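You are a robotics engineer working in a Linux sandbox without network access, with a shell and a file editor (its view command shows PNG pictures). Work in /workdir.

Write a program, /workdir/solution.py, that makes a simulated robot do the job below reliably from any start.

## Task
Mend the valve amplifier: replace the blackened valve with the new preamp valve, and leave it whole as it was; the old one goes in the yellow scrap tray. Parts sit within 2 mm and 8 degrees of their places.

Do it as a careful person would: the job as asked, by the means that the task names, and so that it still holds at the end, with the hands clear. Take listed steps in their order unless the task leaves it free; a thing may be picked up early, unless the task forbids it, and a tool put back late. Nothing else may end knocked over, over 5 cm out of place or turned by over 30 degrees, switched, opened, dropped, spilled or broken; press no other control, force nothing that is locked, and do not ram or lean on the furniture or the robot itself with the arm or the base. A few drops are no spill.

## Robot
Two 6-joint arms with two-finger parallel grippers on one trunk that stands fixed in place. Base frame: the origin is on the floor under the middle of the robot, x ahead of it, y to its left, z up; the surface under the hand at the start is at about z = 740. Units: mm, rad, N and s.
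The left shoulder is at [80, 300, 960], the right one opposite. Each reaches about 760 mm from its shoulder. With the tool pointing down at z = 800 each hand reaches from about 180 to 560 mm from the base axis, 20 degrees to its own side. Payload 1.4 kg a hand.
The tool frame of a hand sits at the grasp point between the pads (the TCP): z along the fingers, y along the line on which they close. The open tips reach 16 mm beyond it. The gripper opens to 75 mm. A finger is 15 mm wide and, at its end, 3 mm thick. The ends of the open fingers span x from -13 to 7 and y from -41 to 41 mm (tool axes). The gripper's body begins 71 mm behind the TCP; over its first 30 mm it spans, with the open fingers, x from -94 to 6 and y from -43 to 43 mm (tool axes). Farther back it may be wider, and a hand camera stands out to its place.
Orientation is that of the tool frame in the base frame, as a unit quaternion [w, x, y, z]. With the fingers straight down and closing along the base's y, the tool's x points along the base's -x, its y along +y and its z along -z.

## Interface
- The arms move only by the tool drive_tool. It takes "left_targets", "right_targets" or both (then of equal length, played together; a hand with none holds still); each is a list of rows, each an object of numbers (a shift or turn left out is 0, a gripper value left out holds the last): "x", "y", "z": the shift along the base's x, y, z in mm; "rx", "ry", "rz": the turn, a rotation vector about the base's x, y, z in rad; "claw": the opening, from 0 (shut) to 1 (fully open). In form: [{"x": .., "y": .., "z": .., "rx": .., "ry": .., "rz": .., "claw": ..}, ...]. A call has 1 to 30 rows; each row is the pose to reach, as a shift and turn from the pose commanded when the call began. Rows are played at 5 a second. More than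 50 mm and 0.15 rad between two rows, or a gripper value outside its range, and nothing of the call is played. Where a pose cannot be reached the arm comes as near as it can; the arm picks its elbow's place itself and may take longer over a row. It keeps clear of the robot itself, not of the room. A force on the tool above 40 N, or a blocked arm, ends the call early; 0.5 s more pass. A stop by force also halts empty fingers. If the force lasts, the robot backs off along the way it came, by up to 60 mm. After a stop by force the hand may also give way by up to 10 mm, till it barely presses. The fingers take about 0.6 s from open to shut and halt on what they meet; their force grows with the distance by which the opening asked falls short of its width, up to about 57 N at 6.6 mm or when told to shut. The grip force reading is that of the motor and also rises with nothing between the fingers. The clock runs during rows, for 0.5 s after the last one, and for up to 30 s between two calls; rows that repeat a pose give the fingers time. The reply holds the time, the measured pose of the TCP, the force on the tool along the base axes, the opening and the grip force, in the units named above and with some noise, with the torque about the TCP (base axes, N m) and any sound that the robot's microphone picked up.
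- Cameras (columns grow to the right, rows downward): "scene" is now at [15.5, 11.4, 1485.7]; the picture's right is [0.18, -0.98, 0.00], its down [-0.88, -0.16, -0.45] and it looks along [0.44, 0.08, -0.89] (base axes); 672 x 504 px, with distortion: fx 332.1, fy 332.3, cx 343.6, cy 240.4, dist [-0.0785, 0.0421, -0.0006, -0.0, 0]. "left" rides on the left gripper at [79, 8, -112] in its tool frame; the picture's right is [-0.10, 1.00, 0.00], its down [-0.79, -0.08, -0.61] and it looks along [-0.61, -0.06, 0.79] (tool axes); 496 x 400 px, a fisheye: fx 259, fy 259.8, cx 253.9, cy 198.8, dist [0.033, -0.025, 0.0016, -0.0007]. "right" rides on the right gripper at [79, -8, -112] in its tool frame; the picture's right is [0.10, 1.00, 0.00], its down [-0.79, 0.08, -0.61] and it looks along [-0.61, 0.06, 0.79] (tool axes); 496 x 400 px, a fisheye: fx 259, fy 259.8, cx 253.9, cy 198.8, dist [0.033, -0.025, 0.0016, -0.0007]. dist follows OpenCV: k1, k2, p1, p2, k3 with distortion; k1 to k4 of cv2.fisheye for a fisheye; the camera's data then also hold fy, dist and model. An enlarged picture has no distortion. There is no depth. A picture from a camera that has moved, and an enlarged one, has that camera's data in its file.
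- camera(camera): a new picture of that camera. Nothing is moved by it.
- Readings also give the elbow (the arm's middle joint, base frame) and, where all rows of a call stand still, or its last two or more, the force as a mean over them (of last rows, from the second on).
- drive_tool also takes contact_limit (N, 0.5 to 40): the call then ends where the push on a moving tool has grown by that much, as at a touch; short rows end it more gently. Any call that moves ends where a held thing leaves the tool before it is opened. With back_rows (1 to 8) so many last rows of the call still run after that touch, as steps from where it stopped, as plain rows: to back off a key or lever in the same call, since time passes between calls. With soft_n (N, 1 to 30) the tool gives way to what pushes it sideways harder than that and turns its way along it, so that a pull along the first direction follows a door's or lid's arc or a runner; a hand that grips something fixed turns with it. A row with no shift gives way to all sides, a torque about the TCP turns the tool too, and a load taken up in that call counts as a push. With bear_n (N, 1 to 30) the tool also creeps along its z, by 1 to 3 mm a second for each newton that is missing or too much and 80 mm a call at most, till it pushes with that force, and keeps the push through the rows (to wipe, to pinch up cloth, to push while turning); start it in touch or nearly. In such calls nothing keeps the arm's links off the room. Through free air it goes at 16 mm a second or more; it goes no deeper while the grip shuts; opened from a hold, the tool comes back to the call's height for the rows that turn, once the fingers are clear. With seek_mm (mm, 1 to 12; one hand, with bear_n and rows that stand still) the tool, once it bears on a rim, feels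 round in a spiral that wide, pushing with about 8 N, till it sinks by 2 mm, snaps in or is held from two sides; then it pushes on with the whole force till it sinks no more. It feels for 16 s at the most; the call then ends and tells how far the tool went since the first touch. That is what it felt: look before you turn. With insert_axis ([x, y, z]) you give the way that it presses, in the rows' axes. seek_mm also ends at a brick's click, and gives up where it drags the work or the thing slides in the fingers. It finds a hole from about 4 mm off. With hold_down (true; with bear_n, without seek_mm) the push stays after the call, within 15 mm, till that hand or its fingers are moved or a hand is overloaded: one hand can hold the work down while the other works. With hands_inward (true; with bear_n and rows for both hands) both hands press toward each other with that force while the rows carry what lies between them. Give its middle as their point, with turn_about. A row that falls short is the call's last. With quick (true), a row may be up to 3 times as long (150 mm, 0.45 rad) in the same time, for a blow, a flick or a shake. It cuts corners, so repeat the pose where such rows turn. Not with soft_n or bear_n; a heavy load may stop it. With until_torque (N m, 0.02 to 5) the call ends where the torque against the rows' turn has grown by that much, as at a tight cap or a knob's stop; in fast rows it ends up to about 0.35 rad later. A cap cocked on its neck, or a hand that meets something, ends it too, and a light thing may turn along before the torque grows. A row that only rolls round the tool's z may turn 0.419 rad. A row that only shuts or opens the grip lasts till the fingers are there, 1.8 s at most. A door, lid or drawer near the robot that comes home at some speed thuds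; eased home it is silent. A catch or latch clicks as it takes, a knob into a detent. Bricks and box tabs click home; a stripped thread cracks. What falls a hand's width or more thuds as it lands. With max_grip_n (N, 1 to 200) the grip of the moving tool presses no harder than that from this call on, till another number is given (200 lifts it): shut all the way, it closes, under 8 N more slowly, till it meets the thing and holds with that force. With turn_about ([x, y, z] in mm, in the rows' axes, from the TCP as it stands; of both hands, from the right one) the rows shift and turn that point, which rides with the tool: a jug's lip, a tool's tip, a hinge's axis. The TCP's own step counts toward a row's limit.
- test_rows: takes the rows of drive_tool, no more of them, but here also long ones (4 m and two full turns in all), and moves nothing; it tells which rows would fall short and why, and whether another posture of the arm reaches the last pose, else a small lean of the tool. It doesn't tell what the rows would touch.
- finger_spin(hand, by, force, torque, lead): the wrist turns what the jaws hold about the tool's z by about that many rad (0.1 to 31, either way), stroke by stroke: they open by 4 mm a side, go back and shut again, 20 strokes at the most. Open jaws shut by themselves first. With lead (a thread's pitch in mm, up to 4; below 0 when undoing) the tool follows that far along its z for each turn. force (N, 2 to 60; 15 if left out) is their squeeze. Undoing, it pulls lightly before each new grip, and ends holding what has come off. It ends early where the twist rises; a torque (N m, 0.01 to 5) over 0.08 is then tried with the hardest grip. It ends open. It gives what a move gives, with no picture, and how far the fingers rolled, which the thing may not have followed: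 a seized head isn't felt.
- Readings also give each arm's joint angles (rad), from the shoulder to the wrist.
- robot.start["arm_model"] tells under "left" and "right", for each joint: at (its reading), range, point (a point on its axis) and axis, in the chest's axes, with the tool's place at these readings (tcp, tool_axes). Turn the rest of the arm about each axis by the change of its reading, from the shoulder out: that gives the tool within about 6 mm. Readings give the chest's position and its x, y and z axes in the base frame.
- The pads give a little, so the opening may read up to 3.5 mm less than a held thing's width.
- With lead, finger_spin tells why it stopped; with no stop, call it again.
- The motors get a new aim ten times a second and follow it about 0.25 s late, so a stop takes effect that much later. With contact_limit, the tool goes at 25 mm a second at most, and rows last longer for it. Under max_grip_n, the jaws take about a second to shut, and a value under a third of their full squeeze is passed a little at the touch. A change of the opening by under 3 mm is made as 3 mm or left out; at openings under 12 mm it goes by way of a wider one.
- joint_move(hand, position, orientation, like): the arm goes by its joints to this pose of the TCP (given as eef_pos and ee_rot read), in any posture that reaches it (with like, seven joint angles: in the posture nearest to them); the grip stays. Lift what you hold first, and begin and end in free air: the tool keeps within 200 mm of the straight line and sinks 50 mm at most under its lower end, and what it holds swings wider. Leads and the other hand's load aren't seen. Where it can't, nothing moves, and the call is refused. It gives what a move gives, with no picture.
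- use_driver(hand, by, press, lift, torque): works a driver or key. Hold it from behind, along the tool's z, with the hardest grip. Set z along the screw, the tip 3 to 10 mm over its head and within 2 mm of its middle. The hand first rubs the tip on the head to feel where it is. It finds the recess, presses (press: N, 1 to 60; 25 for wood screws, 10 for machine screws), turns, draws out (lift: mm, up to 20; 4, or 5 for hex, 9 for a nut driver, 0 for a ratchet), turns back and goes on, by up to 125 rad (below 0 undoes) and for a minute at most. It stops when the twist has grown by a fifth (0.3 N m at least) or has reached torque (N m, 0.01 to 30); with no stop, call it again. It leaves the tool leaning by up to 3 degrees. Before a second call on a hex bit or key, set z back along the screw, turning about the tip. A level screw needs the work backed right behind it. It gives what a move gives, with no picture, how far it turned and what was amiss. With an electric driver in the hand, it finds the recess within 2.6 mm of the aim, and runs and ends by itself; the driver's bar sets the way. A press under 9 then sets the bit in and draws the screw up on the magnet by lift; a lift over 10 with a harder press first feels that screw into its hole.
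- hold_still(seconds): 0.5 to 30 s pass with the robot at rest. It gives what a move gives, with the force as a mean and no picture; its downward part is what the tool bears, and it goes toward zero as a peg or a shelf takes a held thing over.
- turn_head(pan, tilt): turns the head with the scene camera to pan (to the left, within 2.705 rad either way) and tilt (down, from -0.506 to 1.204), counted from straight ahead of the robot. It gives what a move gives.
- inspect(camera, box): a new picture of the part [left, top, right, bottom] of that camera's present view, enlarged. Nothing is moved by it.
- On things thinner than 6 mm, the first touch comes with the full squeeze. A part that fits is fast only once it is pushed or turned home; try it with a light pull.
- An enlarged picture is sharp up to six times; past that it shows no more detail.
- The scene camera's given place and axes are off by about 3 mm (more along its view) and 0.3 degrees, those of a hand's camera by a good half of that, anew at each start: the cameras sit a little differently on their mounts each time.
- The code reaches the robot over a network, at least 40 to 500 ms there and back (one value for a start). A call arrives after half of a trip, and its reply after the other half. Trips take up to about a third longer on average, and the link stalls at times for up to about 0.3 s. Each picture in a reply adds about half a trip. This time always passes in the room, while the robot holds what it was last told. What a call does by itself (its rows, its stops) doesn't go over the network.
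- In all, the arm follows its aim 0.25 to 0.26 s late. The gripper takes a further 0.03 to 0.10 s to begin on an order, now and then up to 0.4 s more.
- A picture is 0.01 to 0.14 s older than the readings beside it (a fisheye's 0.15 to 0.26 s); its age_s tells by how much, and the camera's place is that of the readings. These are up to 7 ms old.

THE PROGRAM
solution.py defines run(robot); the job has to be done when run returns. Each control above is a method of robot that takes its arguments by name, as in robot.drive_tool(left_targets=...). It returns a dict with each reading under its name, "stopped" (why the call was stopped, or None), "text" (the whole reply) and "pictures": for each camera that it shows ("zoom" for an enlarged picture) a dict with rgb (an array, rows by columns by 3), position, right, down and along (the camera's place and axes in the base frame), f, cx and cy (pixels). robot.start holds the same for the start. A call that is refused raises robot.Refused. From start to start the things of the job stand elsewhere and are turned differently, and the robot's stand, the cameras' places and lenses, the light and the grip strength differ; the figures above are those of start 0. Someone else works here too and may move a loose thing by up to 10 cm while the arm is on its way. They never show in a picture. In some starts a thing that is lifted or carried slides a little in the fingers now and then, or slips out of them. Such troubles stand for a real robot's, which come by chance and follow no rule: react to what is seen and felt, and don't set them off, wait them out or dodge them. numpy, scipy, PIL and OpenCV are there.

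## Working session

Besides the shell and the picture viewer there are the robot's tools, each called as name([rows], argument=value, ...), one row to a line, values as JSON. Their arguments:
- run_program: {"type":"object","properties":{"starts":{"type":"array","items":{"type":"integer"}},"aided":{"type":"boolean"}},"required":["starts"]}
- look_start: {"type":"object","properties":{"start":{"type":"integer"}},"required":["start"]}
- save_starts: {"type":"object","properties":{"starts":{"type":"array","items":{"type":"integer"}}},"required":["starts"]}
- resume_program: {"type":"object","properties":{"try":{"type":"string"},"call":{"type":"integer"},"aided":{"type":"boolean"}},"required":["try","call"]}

Start 0 reads:
t: 0.0
left_eef_pos: [400.5, 299.8, 885.3]
left_ee_rot: [0.004, 0.004, 1.0, -0.003]
left_force: [-0.3, -0.1, 0.6]
left_ft_torque: [-0.01, -0.04, -0.02]
left_grip_width: 74.9
left_grip_force: 0.0
left_joint angles: [-0.002, 0.471, 0.0, 1.618, 1.044, 1.564, -0.01]
left_elbow: [200.0, 300.1, 1194.9]
right_eef_pos: [400.0, -301.3, 884.8]
right_ee_rot: [0.003, -0.005, 1.0, -0.004]
right_force: [-1.2, -0.8, -0.6]
right_ft_torque: [-0.02, -0.02, 0.0]
right_grip_width: 74.9
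right_grip_force: 0.1
right_joint angles: [0.002, 0.471, 0.0, 1.62, 1.042, 1.578, -0.009]
right_elbow: [199.9, -299.9, 1195.0]
chest position: [-0.1, 0.1, 960.0]
chest axes: [[1.0, 0.0, 0.0], [0.0, 1.0, 0.0], [0.0, 0.0, 1.0]]
head pan, tilt: [0.183, 1.107]
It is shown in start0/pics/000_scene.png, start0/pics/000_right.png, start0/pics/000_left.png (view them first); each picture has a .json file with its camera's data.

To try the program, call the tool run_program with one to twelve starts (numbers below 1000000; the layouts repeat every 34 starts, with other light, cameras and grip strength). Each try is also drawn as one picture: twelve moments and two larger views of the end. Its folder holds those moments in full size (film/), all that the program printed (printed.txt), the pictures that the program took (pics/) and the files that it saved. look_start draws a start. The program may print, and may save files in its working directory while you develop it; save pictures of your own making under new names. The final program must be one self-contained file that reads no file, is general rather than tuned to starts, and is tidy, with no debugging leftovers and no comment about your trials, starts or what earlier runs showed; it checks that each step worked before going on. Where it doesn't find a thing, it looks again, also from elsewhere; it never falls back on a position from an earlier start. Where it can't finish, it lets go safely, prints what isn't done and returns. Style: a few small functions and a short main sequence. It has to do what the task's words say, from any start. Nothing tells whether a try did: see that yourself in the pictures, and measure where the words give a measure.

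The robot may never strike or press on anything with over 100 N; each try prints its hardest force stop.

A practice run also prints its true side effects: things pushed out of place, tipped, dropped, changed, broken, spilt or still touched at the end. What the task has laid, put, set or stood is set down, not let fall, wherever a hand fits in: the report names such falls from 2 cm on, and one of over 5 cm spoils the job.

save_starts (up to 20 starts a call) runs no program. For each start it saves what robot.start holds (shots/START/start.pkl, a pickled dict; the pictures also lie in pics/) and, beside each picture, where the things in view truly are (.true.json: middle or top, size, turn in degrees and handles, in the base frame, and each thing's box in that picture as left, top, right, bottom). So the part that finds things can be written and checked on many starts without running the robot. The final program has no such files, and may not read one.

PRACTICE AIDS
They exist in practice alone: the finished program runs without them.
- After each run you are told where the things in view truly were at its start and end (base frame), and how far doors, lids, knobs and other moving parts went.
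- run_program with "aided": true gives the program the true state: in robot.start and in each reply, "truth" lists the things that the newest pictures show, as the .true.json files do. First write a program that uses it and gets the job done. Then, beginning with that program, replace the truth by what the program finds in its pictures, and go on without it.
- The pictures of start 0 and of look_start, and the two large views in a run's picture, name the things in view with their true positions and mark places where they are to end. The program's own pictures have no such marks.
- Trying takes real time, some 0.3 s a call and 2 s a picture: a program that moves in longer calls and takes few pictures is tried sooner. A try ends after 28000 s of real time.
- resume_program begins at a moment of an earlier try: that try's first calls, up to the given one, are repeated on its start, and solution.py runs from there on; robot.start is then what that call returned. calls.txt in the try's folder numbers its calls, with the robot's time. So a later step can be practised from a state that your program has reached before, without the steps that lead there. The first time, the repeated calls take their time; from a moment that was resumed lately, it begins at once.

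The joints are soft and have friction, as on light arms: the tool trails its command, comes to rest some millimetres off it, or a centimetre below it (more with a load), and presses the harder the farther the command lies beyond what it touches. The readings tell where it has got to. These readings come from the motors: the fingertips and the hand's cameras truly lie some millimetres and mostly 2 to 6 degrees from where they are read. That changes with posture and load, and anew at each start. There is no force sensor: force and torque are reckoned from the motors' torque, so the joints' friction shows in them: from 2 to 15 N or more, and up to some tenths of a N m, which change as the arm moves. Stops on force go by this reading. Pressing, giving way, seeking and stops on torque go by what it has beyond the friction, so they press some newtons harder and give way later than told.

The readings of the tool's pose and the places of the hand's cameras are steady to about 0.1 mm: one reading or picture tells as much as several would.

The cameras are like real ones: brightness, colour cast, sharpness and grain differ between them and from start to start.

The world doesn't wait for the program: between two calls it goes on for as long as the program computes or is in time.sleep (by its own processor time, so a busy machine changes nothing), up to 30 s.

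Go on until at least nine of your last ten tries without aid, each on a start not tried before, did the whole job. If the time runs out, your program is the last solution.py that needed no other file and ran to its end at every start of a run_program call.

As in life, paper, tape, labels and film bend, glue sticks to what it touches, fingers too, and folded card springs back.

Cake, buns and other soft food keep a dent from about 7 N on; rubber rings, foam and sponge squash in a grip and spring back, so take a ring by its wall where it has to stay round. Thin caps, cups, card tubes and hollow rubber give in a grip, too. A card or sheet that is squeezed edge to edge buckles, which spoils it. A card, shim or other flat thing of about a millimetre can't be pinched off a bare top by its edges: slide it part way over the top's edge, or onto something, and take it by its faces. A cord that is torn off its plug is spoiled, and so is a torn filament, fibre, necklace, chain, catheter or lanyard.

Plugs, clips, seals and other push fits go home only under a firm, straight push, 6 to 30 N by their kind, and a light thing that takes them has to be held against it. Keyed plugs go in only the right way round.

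```bash
cd /workdir; ls -laR . | head -50; cat start0/pics/*.json; nproc; free -g; python3 -c "import cv2, numpy, scipy; print(cv2.__version__, numpy.__version__, scipy.__version__)"
```

```text
.:
total 16
drwxr-xr-x  4 agent agent 4096 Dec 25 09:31 .
drwxr-xr-x 22 root  root  4096 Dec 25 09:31 ..
drwxr-xr-x  2 agent agent 4096 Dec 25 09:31 pics
drwxr-xr-x  3 agent agent 4096 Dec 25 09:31 start0

./pics:
total 8
drwxr-xr-x 2 agent agent 4096 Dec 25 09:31 .
drwxr-xr-x 4 agent agent 4096 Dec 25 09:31 ..

./start0:
total 12
drwxr-xr-x 3 agent agent 4096 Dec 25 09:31 .
drwxr-xr-x 4 agent agent 4096 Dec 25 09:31 ..
drwxr-xr-x 2 agent agent 4096 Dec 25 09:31 pics

./start0/pics:
total 936
drwxr-xr-x 2 agent agent   4096 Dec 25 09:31 .
drwxr-xr-x 3 agent agent   4096 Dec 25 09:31 ..
-rw-r--r-- 1 agent agent    272 Jan  1  1970 000_left.json
-rw-r--r-- 1 agent agent 220139 Jan  1  1970 000_left.png
-rw-r--r-- 1 agent agent    272 Jan  1  1970 000_right.json
-rw-r--r-- 1 agent agent 266365 Jan  1  1970 000_right.png
-rw-r--r-- 1 agent agent    269 Jan  1  1970 000_scene.json
-rw-r--r-- 1 agent agent 445906 Jan  1  1970 000_scene.png
{"position": [320.7, 307.5, 996.6], "right": [0.1078, 0.9941, -0.0052], "down": [0.7813, -0.0815, 0.6189], "along": [0.6149, -0.0708, -0.7855], "f": 259.0, "cx": 253.9, "cy": 198.8, "fy": 259.8, "dist": [0.033, -0.025, 0.0016, -0.0007], "model": "fisheye", "age_s": 0.244}{"position": [321.2, -310.3, 996.5], "right": [-0.1067, 0.9943, -0.0069], "down": [0.7823, 0.0882, 0.6166], "along": [0.6137, 0.0605, -0.7872], "f": 259.0, "cx": 253.9, "cy": 198.8, "fy": 259.8, "dist": [0.033, -0.025, 0.0016, -0.0007], "model": "fisheye", "age_s": 0.195}{"position": [15.5, 11.4, 1485.7], "right": [0.1826, -0.9832, 0.0], "down": [-0.8792, -0.1633, -0.4475], "along":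 [0.44, 0.0817, -0.8943], "f": 332.1, "cx": 343.6, "cy": 240.4, "fy": 332.3, "dist": [-0.0785, 0.0421, -0.0006, -0.0, 0], "model": "radial", "age_s": 0.034}2
               total        used        free      shared  buff/cache   available
Mem:               3           0           3           0           0           3
Swap:              0           0           0
4.12.0 2.3.5 1.16.1
```

View /workdir/start0/pics/000_scene.png

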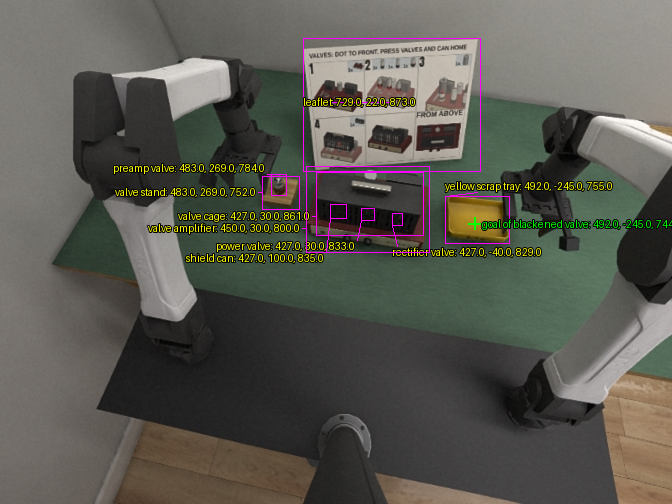

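View /workdir/start0/pics/000_right.png

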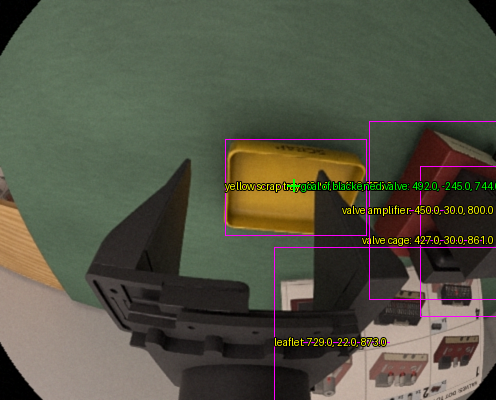

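View /workdir/start0/pics/000_left.png

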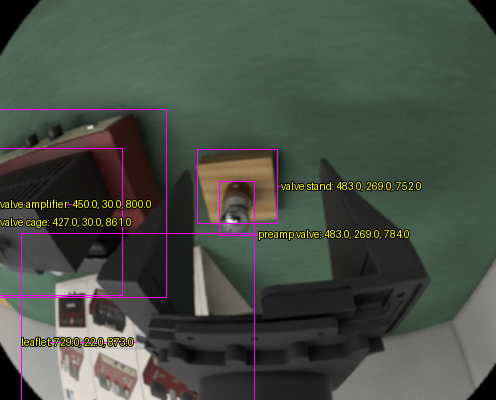

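```bash
cd /workdir; cat > solution.py <<'E'
import numpy as np
from PIL import Image
def run(robot):
    s=robot.start
    print({k:(v if k not in('pictures',) else list(v)) for k,v in s.items()})
    for i,b in enumerate([[295,30,490,180],[300,50,400,125],[360,45,480,130],[300,105,400,175],[380,100,480,175],[295,155,440,262],[250,165,315,215]]):
        r=robot.inspect(camera='scene',box=b)
        print(r['text'], r['pictures']['zoom']['rgb'].shape, {k:v for k,v in r['pictures']['zoom'].items() if k!='rgb'})
E
```

```text
(no output)
```

run_program(starts=[0], aided=true)

```text
start 0: the program ran to its end; ended at 5 s after 7 calls; force stops 0; side effects: none; picture: runs/001_start0/film.png
truly, at the start (base frame, mm): valve cage middle [427.0, 30.0, 861.0], turned -90.0 degrees; preamp valve middle [483.0, 269.0, 784.0], turned -90.0 degrees; power valve middle [427.0, 30.0, 833.0], turned -90.0 degrees; rectifier valve middle [427.0, -40.0, 829.0], turned -90.0 degrees; shield can middle [427.0, 100.0, 835.0], turned -90.0 degrees; yellow scrap tray top [492.0, -245.0, 744.0], turned -86.0 degrees; valve stand middle [483.0, 269.0, 752.0], turned -90.0 degrees; yellow scrap tray middle [492.0, -245.0, 755.0], turned -86.0 degrees; valve amplifier middle [450.0, 30.0, 800.0], turned -90.0 degrees; leaflet middle [729.0, 22.0, 873.0], turned -74.0 degrees
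truly, at the end (base frame, mm): valve cage middle [427.0, 30.0, 861.0], turned -90.0 degrees; preamp valve middle [483.0, 269.0, 784.0], turned -90.0 degrees; power valve middle [427.0, 30.0, 833.0], turned -90.0 degrees; rectifier valve middle [427.0, -40.0, 829.0], turned -90.0 degrees; shield can middle [427.0, 100.0, 835.0], turned -90.0 degrees; yellow scrap tray top [492.0, -245.0, 744.0], turned -86.0 degrees; valve stand middle [483.0, 269.0, 752.0], turned -90.0 degrees; yellow scrap tray middle [492.0, -245.0, 755.0], turned -86.0 degrees; valve amplifier middle [450.0, 30.0, 800.0], turned -90.0 degrees; leaflet middle [729.0, 22.0, 873.0], turned -74.0 degrees
 -299.8, 235.1], [442.4, -299.5, 165.3], [482.5, -299.5, 91.5], [443.2, -299.8, 56.0]], 'axis': [[0.0, 0.0, 1.0], [-0.0012, 1.0, 0.0], [0.0, 0.0, 0.0], [-0.0012, 1.0, 0.0], [-0.0012, 1.0, 0.0], [-1.0, -0.0012, -0.0072], [0.0072, -0.007, -1.0]], 'slides': [False, False, False, False, False, False, False], 'tcp': [400.1, -301.2, -75.3], 'tool_axes': [[-0.9999, -0.0102, -0.0071], [-0.0101, 0.9999, -0.007], [0.0072, -0.007, -1.0]]}}}
3.23 times; it has an f, cx and cy of its own (506, 672, 3) {'position': array([  15.5,   11.4, 1485.7]), 'right': array([ 0.1826, -0.9832,  0.    ]), 'down': array([-0.8792, -0.1633, -0.4475]), 'along': array([ 0.44  ,  0.0817, -0.8943]), 'f': 1072.2, 'cx': 172.2, 'cy': 701.0, 'age_s': 0.033}
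6.45 times; it has an f, cx and cy of its own (506, 672, 3) {'position': array([  15.5,   11.4, 1485.7]), 'right': array([ 0.1826, -0.9832,  0.    ]), 'down': array([-0.8792, -0.1633, -0.4475]), 'along': array([ 0.44  ,  0.0817, -0.8943]), 'f': 2143.3, 'cx': 293.5, 'cy': 1256.0, 'age_s': 0.031}
5.42 times; it has an f, cx and cy of its own (506, 672, 3) {'position': array([  15.5,   11.4, 1485.7]), 'right': array([ 0.1826, -0.9832,  0.    ]), 'down': array([-0.8792, -0.1633, -0.4475]), 'along': array([ 0.44  ,  0.0817, -0.8943]), 'f': 1799.8, 'cx': -89.9, 'cy': 1099.0, 'age_s': 0.046}
6.63 times; it has an f, cx and cy of its own (506, 672, 3) {'position': array([  15.5,   11.4, 1485.7]), 'right': array([ 0.1826, -0.9832,  0.    ]), 'down': array([-0.8792, -0.1633, -0.4475]), 'along': array([ 0.44  ,  0.0817, -0.8943]), 'f': 2203.0, 'cx': 292.9, 'cy': 925.0, 'age_s': 0.02}
6.50 times; it has an f, cx and cy of its own (506, 672, 3) {'position': array([  15.5,   11.4, 1485.7]), 'right': array([ 0.1826, -0.9832,  0.    ]), 'down': array([-0.8792, -0.1633, -0.4475]), 'along': array([ 0.44  ,  0.0817, -0.8943]), 'f': 2157.8, 'cx': -236.0, 'cy': 932.0, 'age_s': 0.024}
4.59 times; it has an f, cx and cy of its own (506, 672, 3) {'position': array([  15.5,   11.4, 1485.7]), 'right': array([ 0.1826, -0.9832,  0.    ]), 'down': array([-0.8792, -0.1633, -0.4475]), 'along': array([ 0.44  ,  0.0817, -0.8943]), 'f': 1525.0, 'cx': 224.5, 'cy': 400.8, 'age_s': 0.046}
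9.98 times; it has an f, cx and cy of its own (506, 672, 3) {'position': array([  15.5,   11.4, 1485.7]), 'right': array([ 0.1826, -0.9832,  0.    ]), 'down': array([-0.8792, -0.1633, -0.4475]), 'along': array([ 0.44  ,  0.0817, -0.8943]), 'f': 3315.0, 'cx': 950.4, 'cy': 759.2, 'age_s': 0.04}
```

save_starts(starts=[0,1,2,3,4,5,6,7,8,9,10,11,12,13,14,15,16,17,18,19])

```text
shots/0: start.pkl, pics/000_scene.true.json, pics/000_right.true.json, pics/000_left.true.json
shots/1: start.pkl, pics/000_scene.true.json, pics/000_right.true.json, pics/000_left.true.json
shots/2: start.pkl, pics/000_scene.true.json, pics/000_right.true.json, pics/000_left.true.json
shots/3: start.pkl, pics/000_scene.true.json, pics/000_right.true.json, pics/000_left.true.json
shots/4: start.pkl, pics/000_scene.true.json, pics/000_right.true.json, pics/000_left.true.json
shots/5: start.pkl, pics/000_scene.true.json, pics/000_right.true.json, pics/000_left.true.json
shots/6: start.pkl, pics/000_scene.true.json, pics/000_right.true.json, pics/000_left.true.json
shots/7: start.pkl, pics/000_scene.true.json, pics/000_right.true.json, pics/000_left.true.json
shots/8: start.pkl, pics/000_scene.true.json, pics/000_right.true.json, pics/000_left.true.json
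shots/9: start.pkl, pics/000_scene.true.json, pics/000_right.true.json, pics/000_left.true.json
shots/10: start.pkl, pics/000_scene.true.json, pics/000_right.true.json, pics/000_left.true.json
shots/11: start.pkl, pics/000_scene.true.json, pics/000_right.true.json, pics/000_left.true.json
shots/12: start.pkl, pics/000_scene.true.json, pics/000_right.true.json, pics/000_left.true.json
shots/13: start.pkl, pics/000_scene.true.json, pics/000_right.true.json, pics/000_left.true.json
shots/14: start.pkl, pics/000_scene.true.json, pics/000_right.true.json, pics/000_left.true.json
shots/15: start.pkl, pics/000_scene.true.json, pics/000_right.true.json, pics/000_left.true.json
shots/16: start.pkl, pics/000_scene.true.json, pics/000_right.true.json, pics/000_left.true.json
shots/17: start.pkl, pics/000_scene.true.json, pics/000_right.true.json, pics/000_left.true.json
shots/18: start.pkl, pics/000_scene.true.json, pics/000_right.true.json, pics/000_left.true.json
shots/19: start.pkl, pics/000_scene.true.json, pics/000_right.true.json, pics/000_left.true.json
```

```bash
cd /workdir; ls -R runs/001_start0; head -c 5000 runs/001_start0/printed.txt; echo; cat runs/001_start0/calls.txt; cat shots/0/pics/000_scene.true.json
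```

```text
runs/001_start0:
calls.txt
film
film.png
pics
printed.txt
solution.py

runs/001_start0/film:
00_0s.png
01_0s.png
02_0s.png
03_0s.png
04_0s.png
05_0s.png
06_5s.png
07_5s.png
08_5s.png
09_5s.png
10_5s.png
11_5s.png

runs/001_start0/pics:
000_left.json
000_left.png
000_right.json
000_right.png
000_scene.json
000_scene.png
001_zoom.json
001_zoom.png
002_zoom.json
002_zoom.png
003_zoom.json
003_zoom.png
004_zoom.json
004_zoom.png
005_zoom.json
005_zoom.png
006_zoom.json
006_zoom.png
007_zoom.json
007_zoom.png
{'stopped': None, 'text': 't: 0.0\nleft_eef_pos: [400.5, 299.8, 885.3]\nleft_ee_rot: [0.004, 0.004, 1.0, -0.003]\nleft_force: [-0.3, -0.1, 0.6]\nleft_ft_torque: [-0.01, -0.04, -0.02]\nleft_grip_width: 74.9\nleft_grip_force: 0.0\nleft_joint angles: [-0.002, 0.471, 0.0, 1.618, 1.044, 1.564, -0.01]\nleft_elbow: [200.0, 300.1, 1194.9]\nright_eef_pos: [400.0, -301.3, 884.8]\nright_ee_rot: [0.003, -0.005, 1.0, -0.004]\nright_force: [-1.2, -0.8, -0.6]\nright_ft_torque: [-0.02, -0.02, 0.0]\nright_grip_width: 74.9\nright_grip_force: 0.1\nright_joint angles: [0.002, 0.471, 0.0, 1.62, 1.042, 1.578, -0.009]\nright_elbow: [199.9, -299.9, 1195.0]\nchest position: [-0.1, 0.1, 960.0]\nchest axes: [[1.0, 0.0, 0.0], [0.0, 1.0, 0.0], [0.0, 0.0, 1.0]]\nhead pan, tilt: [0.183, 1.107]', 't': 0.0, 'left_eef_pos': [400.5, 299.8, 885.3], 'left_ee_rot': [0.004, 0.004, 1.0, -0.003], 'left_force': [-0.3, -0.1, 0.6], 'left_ft_torque': [-0.01, -0.04, -0.02], 'left_grip_width': 74.9, 'left_grip_force': 0.0, 'left_joint angles': [-0.002, 0.471, 0.0, 1.618, 1.044, 1.564, -0.01], 'left_elbow': [200.0, 300.1, 1194.9], 'right_eef_pos': [400.0, -301.3, 884.8], 'right_ee_rot': [0.003, -0.005, 1.0, -0.004], 'right_force': [-1.2, -0.8, -0.6], 'right_ft_torque': [-0.02, -0.02, 0.0], 'right_grip_width':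 74.9, 'right_grip_force': 0.1, 'right_joint angles': [0.002, 0.471, 0.0, 1.62, 1.042, 1.578, -0.009], 'right_elbow': [199.9, -299.9, 1195.0], 'chest position': [-0.1, 0.1, 960.0], 'chest axes': [[1.0, 0.0, 0.0], [0.0, 1.0, 0.0], [0.0, 0.0, 1.0]], 'head pan, tilt': [0.183, 1.107], 'truth': [{'name': 'valve cage', 'centre': [427.0, 30.0, 861.0], 'size': [224.0, 72.0, 118.0], 'yaw': -90.0, 'tilt': 0, 'foot_top_z': [802.0, 920.0]}, {'name': 'preamp valve', 'centre': [483.0, 269.0, 784.0], 'size': [31.0, 31.0, 72.0], 'yaw': -90.0, 'tilt': 0, 'foot_top_z': [748.0, 820.0]}, {'name': 'power valve', 'centre': [427.0, 30.0, 833.0], 'size': [31.0, 31.0, 90.0], 'yaw': -90.0, 'tilt': 0, 'foot_top_z': [788.0, 878.0]}, {'name': 'rectifier valve', 'centre': [427.0, -40.0, 829.0], 'size': [31.0, 31.0, 82.0], 'yaw': -90.0, 'tilt': 0, 'foot_top_z': [788.0, 870.0]}, {'name': 'shield can', 'centre': [427.0, 100.0, 835.0], 'size': [41.0, 41.0, 66.0], 'yaw': -90.0, 'tilt': 0, 'foot_top_z': [802.0, 868.0]}, {'name': 'yellow scrap tray', 'top': [492.0, -245.0, 744.0], 'size': [140.0, 100.0], 'yaw': -86.0}, {'name': 'valve stand', 'centre': [483.0, 269.0, 752.0], 'size': [80.0, 80.0, 24.0], 'yaw': -90.0, 'tilt': 0, 'foot_top_z': [740.0, 764.0]}, {'name': 'yellow scrap tray', 'centre': [492.0, -245.0, 755.0], 'size': [150.0, 110.0, 30.0], 'yaw': -86.0, 'tilt': 0, 'foot_top_z': [740.0, 770.0]}, {'name': 'valve amplifier', 'centre': [450.0, 30.0, 800.0], 'size': [280.0, 174.0, 120.0], 'yaw': -90.0, 'tilt': 0, 'foot_top_z': [740.0, 860.0]}, {'name': 'leaflet', 'centre': [729.0, 22.0, 873.0], 'size': [420.0, 193.0, 265.0], 'yaw': -74.0, 'tilt': 0, 'foot_top_z': [740.0, 1005.0]}], 'pictures': ['scene', 'right', 'left'], 'arm_model': {'left': {'at': [-0.00122, 0.47072, 0.0, 1.61862, 1.04336, 1.56416, -0.01065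], 'range': [[-2.58309, 3.01942], [-1.53589, 2.05949], [0.0, 0.0], [0.03491, 3.05433], [-1.53589, 1.53589], [0.03491, 3.10669], [-2.05949, 2.05949]], 'point': [[60.0, 300.0, -40.9], [80.0, 300.0, 0.0], [80.0, 300.0, 0.0], [199.7, 300.1, 235.3], [442.3, 300.4, 166.0], [482.4, 300.5, 92.3], [443.2, 300.2, 56.7]], 'axis': [[0.0, 0.0, -1.0], [-0.0011, 1.0, 0.0], [0.0, 0.0, 0.0], [-0.0011, 1.0, 0.0], [-0.0011, 1.0, 0.0], [1.0, 0.0011, 0.0089], [-0.0089, 0.0066, 0.9999]], 'slides': [False, False, False, False, False, False, False], 'tcp': [400.4, 299.8, -74.7], 'tool_axes': [[-0.9999, 0.0096, -0.0089], [0.0096, 0.9999, -0.0065], [0.0089, -0.0066, -0.9999]]}, 'right': {'at': [0.00122, 0.47211, 0.0, 1.61949, 1.04283, 1.57778, -0.00908], 'range': [[-2.58309, 3.01942], [-1.53589, 2.05949], [0.0, 0.0], [0.03491, 3.05433], [-1.53589, 1.53589], [0.03491, 3.10669], [-2.05949, 2.05949]], 'point': [[60.0, -300.0, -40.9], [80.0, -300.0, 0.0], [80.0, -300.0, 0.0], [200.1, -299.8, 235.1], [442.4, -299.5, 165.3], [482.5, -299.5, 91.5], [443.2, -299.8, 56.0]], 'axis': [[0.0, 0.0, 1.0], [-0.0012, 1.0, 0.0], [0.0, 0.0, 0.0], [-0.0012, 1.0, 0.0], [-0.0012, 1.0, 0.0], [-1.0, -0.0012, -0.0072], [0.0072, -0.007, -1.0]], 'slides': [False, False, False, False, False, False, False], 'tcp': [400.1, -301.2, -75.3], 'tool_axes': [[-0.9999, -0.0102, -0.0071], [-0.0101, 0.9999, -0.007], [0.0072, -0.007, -1.0]]}}}
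3.23 times; it has an f, cx and cy of its own (506, 672, 3) {'position': array([  15.5,   11.4, 1485.7]), 'right': array([ 0.1826, -0.9832,  0.    ]), 'down': array([-0.8792, -0.1633, -0.4475]), 'along': array([ 0.44  ,  0.0817, -0.8943]), 'f': 1072.2, 'cx': 172.2, 'cy': 701.0, 'age_s': 0.033}
6.45 times; it has an f, cx and cy of its own (506, 672, 3) {'position': array([  15.5,   11.4, 1485.7]), 'right': array([ 0.1826, -0.9832,  0.    ]), 'down': array([-0.8792, -0.1633, -0.4475]), 'along': array([ 0
1 0.3 s inspect
2 1.0 s inspect
3 1.6 s inspect
4 2.3 s inspect
5 2.9 s inspect
6 3.5 s inspect
7 4.1 s inspect
{"time_s": 0.0, "things": [{"name": "valve cage", "centre": [427.0, 30.0, 861.0], "size": [224.0, 72.0, 118.0], "yaw": -90.0, "tilt": 0, "foot_top_z": [802.0, 920.0], "box": [316, 172, 423, 235]}, {"name": "preamp valve", "centre": [483.0, 269.0, 784.0], "size": [31.0, 31.0, 72.0], "yaw": -90.0, "tilt": 0, "foot_top_z": [748.0, 820.0], "box": [271, 174, 286, 195]}, {"name": "power valve", "centre": [427.0, 30.0, 833.0], "size": [31.0, 31.0, 90.0], "yaw": -90.0, "tilt": 0, "foot_top_z": [788.0, 878.0], "box": [361, 208, 374, 220]}, {"name": "rectifier valve", "centre": [427.0, -40.0, 829.0], "size": [31.0, 31.0, 82.0], "yaw": -90.0, "tilt": 0, "foot_top_z": [788.0, 870.0], "box": [392, 213, 402, 225]}, {"name": "shield can", "centre": [427.0, 100.0, 835.0], "size": [41.0, 41.0, 66.0], "yaw": -90.0, "tilt": 0, "foot_top_z": [802.0, 868.0], "box": [330, 204, 346, 218]}, {"name": "yellow scrap tray", "top": [492.0, -245.0, 744.0], "size": [140.0, 100.0], "yaw": -86.0}, {"name": "valve stand", "centre": [483.0, 269.0, 752.0], "size": [80.0, 80.0, 24.0], "yaw": -90.0, "tilt": 0, "foot_top_z": [740.0, 764.0], "box": [262, 176, 299, 209]}, {"name": "yellow scrap tray",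 "centre": [492.0, -245.0, 755.0], "size": [150.0, 110.0, 30.0], "yaw": -86.0, "tilt": 0, "foot_top_z": [740.0, 770.0], "box": [445, 196, 509, 243]}, {"name": "valve amplifier", "centre": [450.0, 30.0, 800.0], "size": [280.0, 174.0, 120.0], "yaw": -90.0, "tilt": 0, "foot_top_z": [740.0, 860.0], "box": [306, 166, 429, 252]}, {"name": "leaflet", "centre": [729.0, 22.0, 873.0], "size": [420.0, 193.0, 265.0], "yaw": -74.0, "tilt": 0, "foot_top_z": [740.0, 1005.0], "box": [303, 38, 480, 171]}]}
```

View /workdir/runs/001_start0/pics/001_zoom.png

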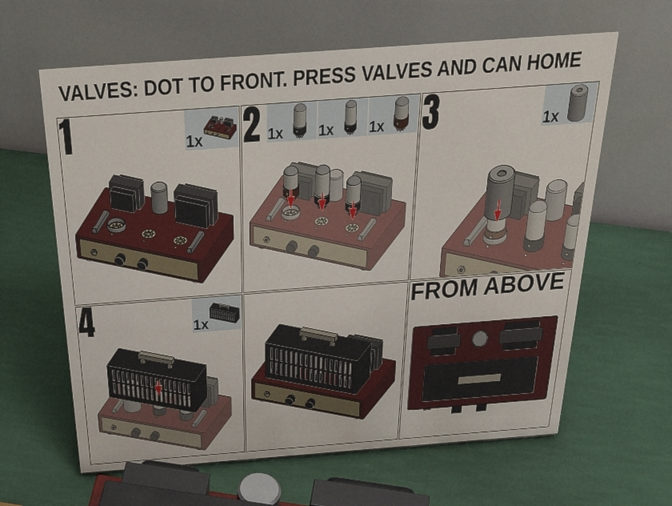

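View /workdir/runs/001_start0/pics/002_zoom.png

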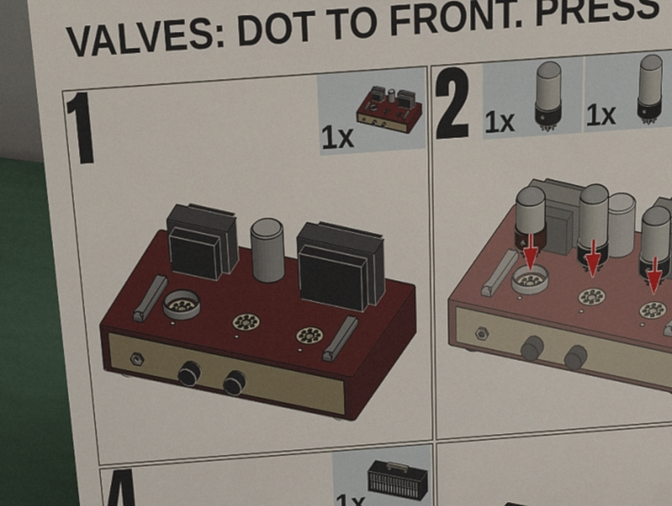

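View /workdir/runs/001_start0/pics/003_zoom.png

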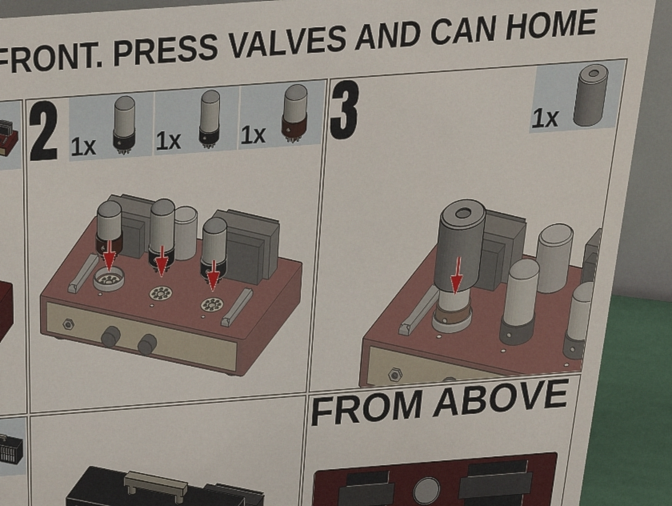

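View /workdir/runs/001_start0/pics/005_zoom.png

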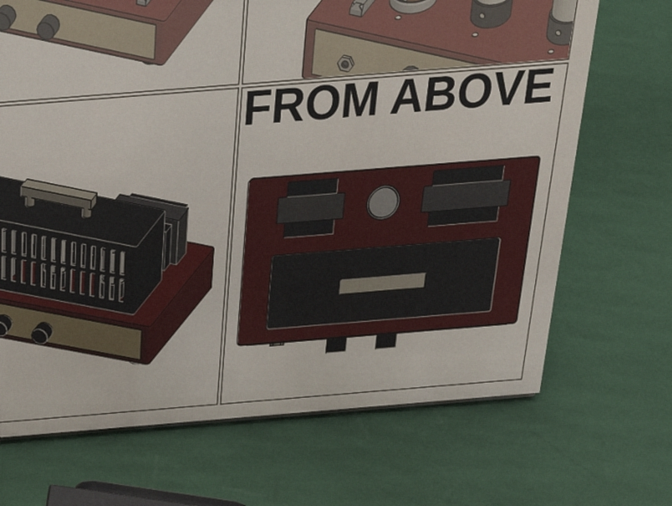

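View /workdir/runs/001_start0/pics/006_zoom.png

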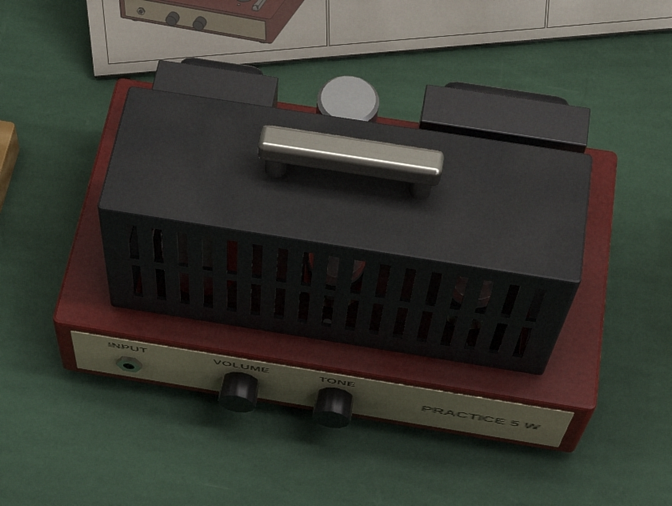

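View /workdir/runs/001_start0/film.png

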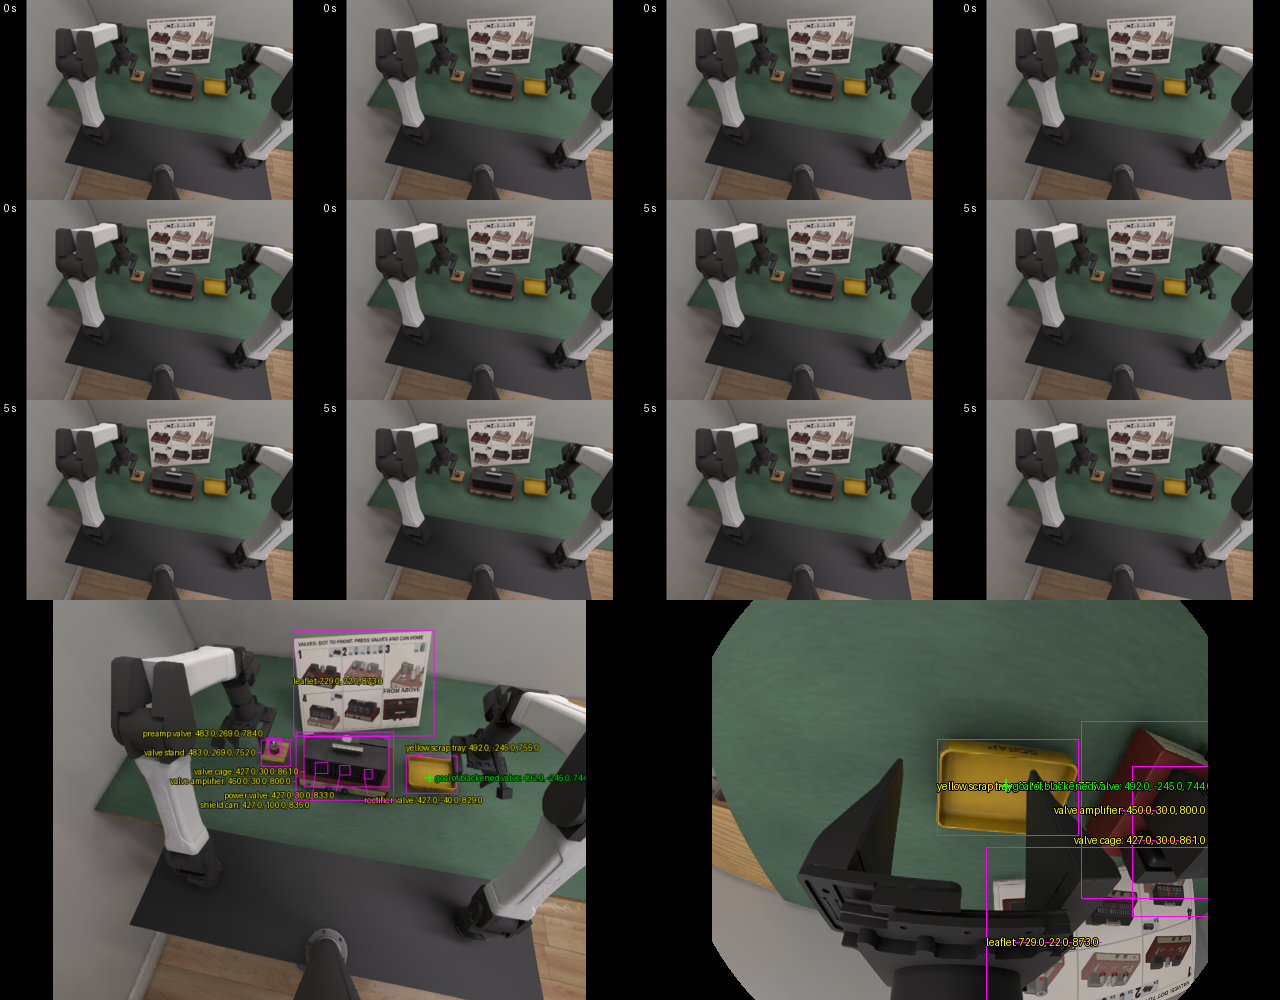

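```bash
cd /workdir; cat > summ.py <<'E'
import json,glob,pickle,numpy as np
from PIL import Image
ims=[]
for s in range(20):
    t=json.load(open(f'shots/{s}/pics/000_scene.true.json'))['things']
    st=pickle.load(open(f'shots/{s}/start.pkl','rb'))
    print(s, st['left_eef_pos'], st['right_eef_pos'], st['head pan, tilt'], st['chest position'])
    print('   ', '; '.join(f"{x['name'].split()[0] if x['name'].split()[0]!='valve' else x['name'].split()[1]} {[int(v) for v in x['centre']]} {x['yaw']:.0f}" for x in t if 'centre' in x))
    ims.append(st['pictures']['scene']['rgb'])
print([i.shape for i in ims])
for k in range(2):
    W=Image.new('RGB',(4*480,3*360))
    for i,im in enumerate(ims[k*12:k*12+12]):
        W.paste(Image.fromarray(im).resize((480,360)),((i%4)*480,(i//4)*360))
    W.save(f'pics/m{k}.png')
E
python3 summ.py
```

```text
0 [400.5, 299.8, 885.3] [400.0, -301.3, 884.8] [0.183, 1.107] [-0.1, 0.1, 960.0]
    cage [427, 30, 861] -90; preamp [483, 269, 784] -90; power [427, 30, 833] -90; rectifier [427, -40, 829] -90; shield [427, 100, 835] -90; stand [483, 269, 752] -90; yellow [492, -245, 755] -86; amplifier [450, 30, 800] -90; leaflet [729, 22, 873] -74
1 [400.5, 301.1, 884.9] [400.2, -301.6, 884.9] [0.216, 1.002] [0.2, 0.1, 960.1]
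    cage [377, 80, 861] -90; preamp [430, 327, 784] -87; rectifier [377, 10, 829] -90; shield [377, 150, 835] -90; stand [430, 327, 752] -87; yellow [440, -190, 755] -90; amplifier [400, 80, 800] -90; leaflet [679, -17, 873] -109
2 [399.8, 302.3, 885.3] [397.5, -301.7, 884.8] [-0.091, 0.866] [0.0, -0.0, 960.0]
    cage [477, 30, 861] -90; preamp [528, 276, 784] -94; power [477, 30, 833] -90; rectifier [477, -40, 829] -90; shield [477, 100, 835] -90; stand [528, 276, 752] -94; yellow [561, -259, 755] -61; amplifier [500, 30, 800] -90
3 [400.5, 301.3, 885.2] [399.8, -301.5, 884.3] [-0.002, 1.052] [0.1, 0.0, 960.0]
    cage [377, 30, 861] -90; preamp [430, 260, 784] -90; power [377, 30, 833] -90; shield [377, 100, 835] -90; stand [430, 260, 752] -90; yellow [446, -227, 755] -105; amplifier [400, 30, 800] -90; leaflet [679, 27, 873] -104
4 [400.4, 302.0, 884.8] [400.2, -301.1, 884.1] [0.031, 0.922] [-0.1, 0.1, 960.0]
    cage [477, 80, 861] -90; preamp [529, 319, 784] -86; power [477, 80, 833] -90; rectifier [477, 10, 829] -90; shield [477, 150, 835] -90; stand [529, 319, 752] -86; yellow [540, -190, 755] -90; amplifier [500, 80, 800] -90; leaflet [759, -25, 873] -76
5 [400.5, 302.0, 885.6] [400.3, -298.9, 884.7] [0.096, 1.035] [-0.1, -0.0, 960.1]
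    cage [427, 80, 861] -90; preamp [477, 309, 784] -57; power [427, 80, 833] -90; rectifier [427, 10, 829] -90; shield [427, 150, 835] -90; stand [477, 309, 752] -57; yellow [487, -216, 755] -80; amplifier [450, 80, 800] -90; leaflet [706, 43, 873] -79
6 [400.3, 301.3, 884.8] [399.9, -301.9, 884.4] [0.154, 1.201] [0.0, -0.0, 960.1]
    cage [377, -20, 861] -90; preamp [423, 214, 784] -85; power [377, -20, 833] -90; rectifier [377, -90, 829] -90; shield [377, 50, 835] -90; yellow [440, -287, 755] -97; stand [423, 214, 752] -85; amplifier [400, -20, 800] -90; leaflet [648, -113, 873] -98
7 [400.3, 300.9, 885.2] [399.7, -299.8, 884.5] [0.054, 1.019] [-0.2, 0.1, 959.9]
    cage [427, 80, 861] -90; preamp [480, 310, 784] -90; power [427, 80, 833] -90; rectifier [427, 10, 829] -90; shield [427, 150, 835] -90; stand [480, 310, 752] -90; yellow [511, -185, 755] -92; amplifier [450, 80, 800] -90; leaflet [717, 93, 873] -96
8 [399.9, 299.1, 884.7] [400.0, -301.6, 884.6] [-0.009, 1.051] [-0.0, -0.4, 960.0]
    cage [377, 30, 861] -90; preamp [425, 276, 784] -96; power [377, 30, 833] -90; rectifier [377, -40, 829] -90; shield [377, 100, 835] -90; stand [425, 276, 752] -96; yellow [442, -253, 755] -93; amplifier [400, 30, 800] -90; leaflet [667, 29, 873] -80
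9 [397.6, 298.4, 887.5] [400.3, -301.1, 884.4] [-0.356, 0.988] [0.0, 0.0, 959.9]
    cage [427, -20, 861] -90; preamp [480, 210, 784] -90; power [427, -20, 833] -90; rectifier [427, -90, 829] -90; shield [427, 50, 835] -90; yellow [484, -270, 755] -75; stand [480, 210, 752] -90; amplifier [450, -20, 800] -90; leaflet [736, -40, 873] -78
10 [397.9, 298.2, 885.8] [400.4, -301.9, 884.6] [-0.031, 1.023] [0.1, 0.1, 960.0]
    cage [427, 30, 861] -90; preamp [474, 288, 784] -84; power [427, 30, 833] -90; rectifier [427, -40, 829] -90; shield [427, 100, 835] -90; stand [474, 288, 752] -84; yellow [484, -222, 755] -97; amplifier [450, 30, 800] -90; leaflet [696, -60, 873] -81
11 [400.2, 299.1, 885.3] [400.6, -302.4, 884.8] [-0.014, 0.977] [0.0, -0.1, 960.1]
    cage [477, 80, 861] -90; preamp [524, 309, 784] -86; power [477, 80, 833] -90; rectifier [477, 10, 829] -90; shield [477, 150, 835] -90; stand [524, 309, 752] -86; yellow [570, -213, 755] -106; amplifier [500, 80, 800] -90; leaflet [740, 139, 873] -98
12 [399.8, 298.8, 885.4] [397.9, -301.8, 884.6] [-0.049, 1.201] [-0.2, 0.1, 959.9]
    cage [377, 30, 861] -90; preamp [423, 269, 784] -87; power [377, 30, 833] -90; rectifier [377, -40, 829] -90; shield [377, 100, 835] -90; stand [423, 269, 752] -87; yellow [444, -244, 755] -80; amplifier [400, 30, 800] -90; leaflet [642, 49, 873] -86
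13 [400.0, 298.2, 884.9] [399.6, -301.4, 884.5] [-0.023, 0.97] [-0.0, -0.1, 960.1]
    cage [377, 80, 861] -90; preamp [430, 310, 784] -90; power [377, 80, 833] -90; rectifier [377, 10, 829] -90; shield [377, 150, 835] -90; stand [430, 310, 752] -90; yellow [435, -201, 755] -89; amplifier [400, 80, 800] -90; leaflet [644, -23, 873] -80
14 [400.3, 300.4, 885.6] [400.0, -300.7, 884.7] [-0.035, 1.005] [0.0, 0.0, 960.1]
    cage [427, 30, 861] -90; preamp [477, 279, 784] -87; power [427, 30, 833] -90; rectifier [427, -40, 829] -90; shield [427, 100, 835] -90; stand [477, 279, 752] -87; yellow [488, -266, 755] -91; amplifier [450, 30, 800] -90; leaflet [740, 5, 873] -74
15 [400.5, 299.8, 885.0] [400.4, -298.9, 884.5] [0.154, 1.091] [0.0, -0.1, 960.2]
    cage [377, 130, 861] -90; preamp [423, 379, 784] -102; power [377, 130, 833] -90; rectifier [377, 60, 829] -90; shield [377, 200, 835] -90; stand [423, 379, 752] -102; amplifier [400, 130, 800] -90; yellow [467, -150, 755] -115; leaflet [674, 203, 873] -84
16 [400.1, 299.5, 887.0] [400.2, -301.9, 884.9] [-0.028, 0.969] [-0.0, 0.1, 960.0]
    cage [377, 80, 861] -90; preamp [425, 318, 784] -88; power [377, 80, 833] -90; rectifier [377, 10, 829] -90; shield [377, 150, 835] -90; stand [425, 318, 752] -88; yellow [436, -211, 755] -87; amplifier [400, 80, 800] -90; leaflet [648, 39, 873] -80
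17 [400.3, 301.9, 884.9] [400.1, -301.2, 884.6] [-0.241, 1.129] [0.2, -0.2, 960.1]
    cage [427, 30, 861] -90; preamp [478, 303, 784] -91; power [427, 30, 833] -90; rectifier [427, -40, 829] -90; shield [427, 100, 835] -90; stand [478, 303, 752] -91; yellow [513, -267, 755] -90; amplifier [450, 30, 800] -90; leaflet [724, -51, 873] -103
18 [400.5, 300.5, 884.8] [400.3, -302.1, 884.5] [-0.038, 1.196] [-0.0, 0.0, 960.1]
    cage [377, 30, 861] -90; preamp [432, 297, 784] -97; power [377, 30, 833] -90; rectifier [377, -40, 829] -90; shield [377, 100, 835] -90; stand [432, 297, 752] -97; yellow [440, -240, 755] -90; amplifier [400, 30, 800] -90; leaflet [674, 50, 873] -109
19 [400.4, 301.1, 885.3] [397.9, -299.7, 884.7] [0.258, 0.831] [0.0, -0.1, 959.8]
    cage [427, 80, 861] -90; preamp [474, 316, 784] -82; power [427, 80, 833] -90; rectifier [427, 10, 829] -90; shield [427, 150, 835] -90; stand [474, 316, 752] -82; yellow [536, -218, 755] -60; amplifier [450, 80, 800] -90; leaflet [694, 181, 873] -95
[(504, 672, 3), (504, 672, 3), (504, 672, 3), (504, 672, 3), (504, 672, 3), (504, 672, 3), (504, 672, 3), (504, 672, 3), (504, 672, 3), (504, 672, 3), (504, 672, 3), (504, 672, 3), (504, 672, 3), (504, 672, 3), (504, 672, 3), (504, 672, 3), (504, 672, 3), (504, 672, 3), (504, 672, 3), (504, 672, 3)]
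```

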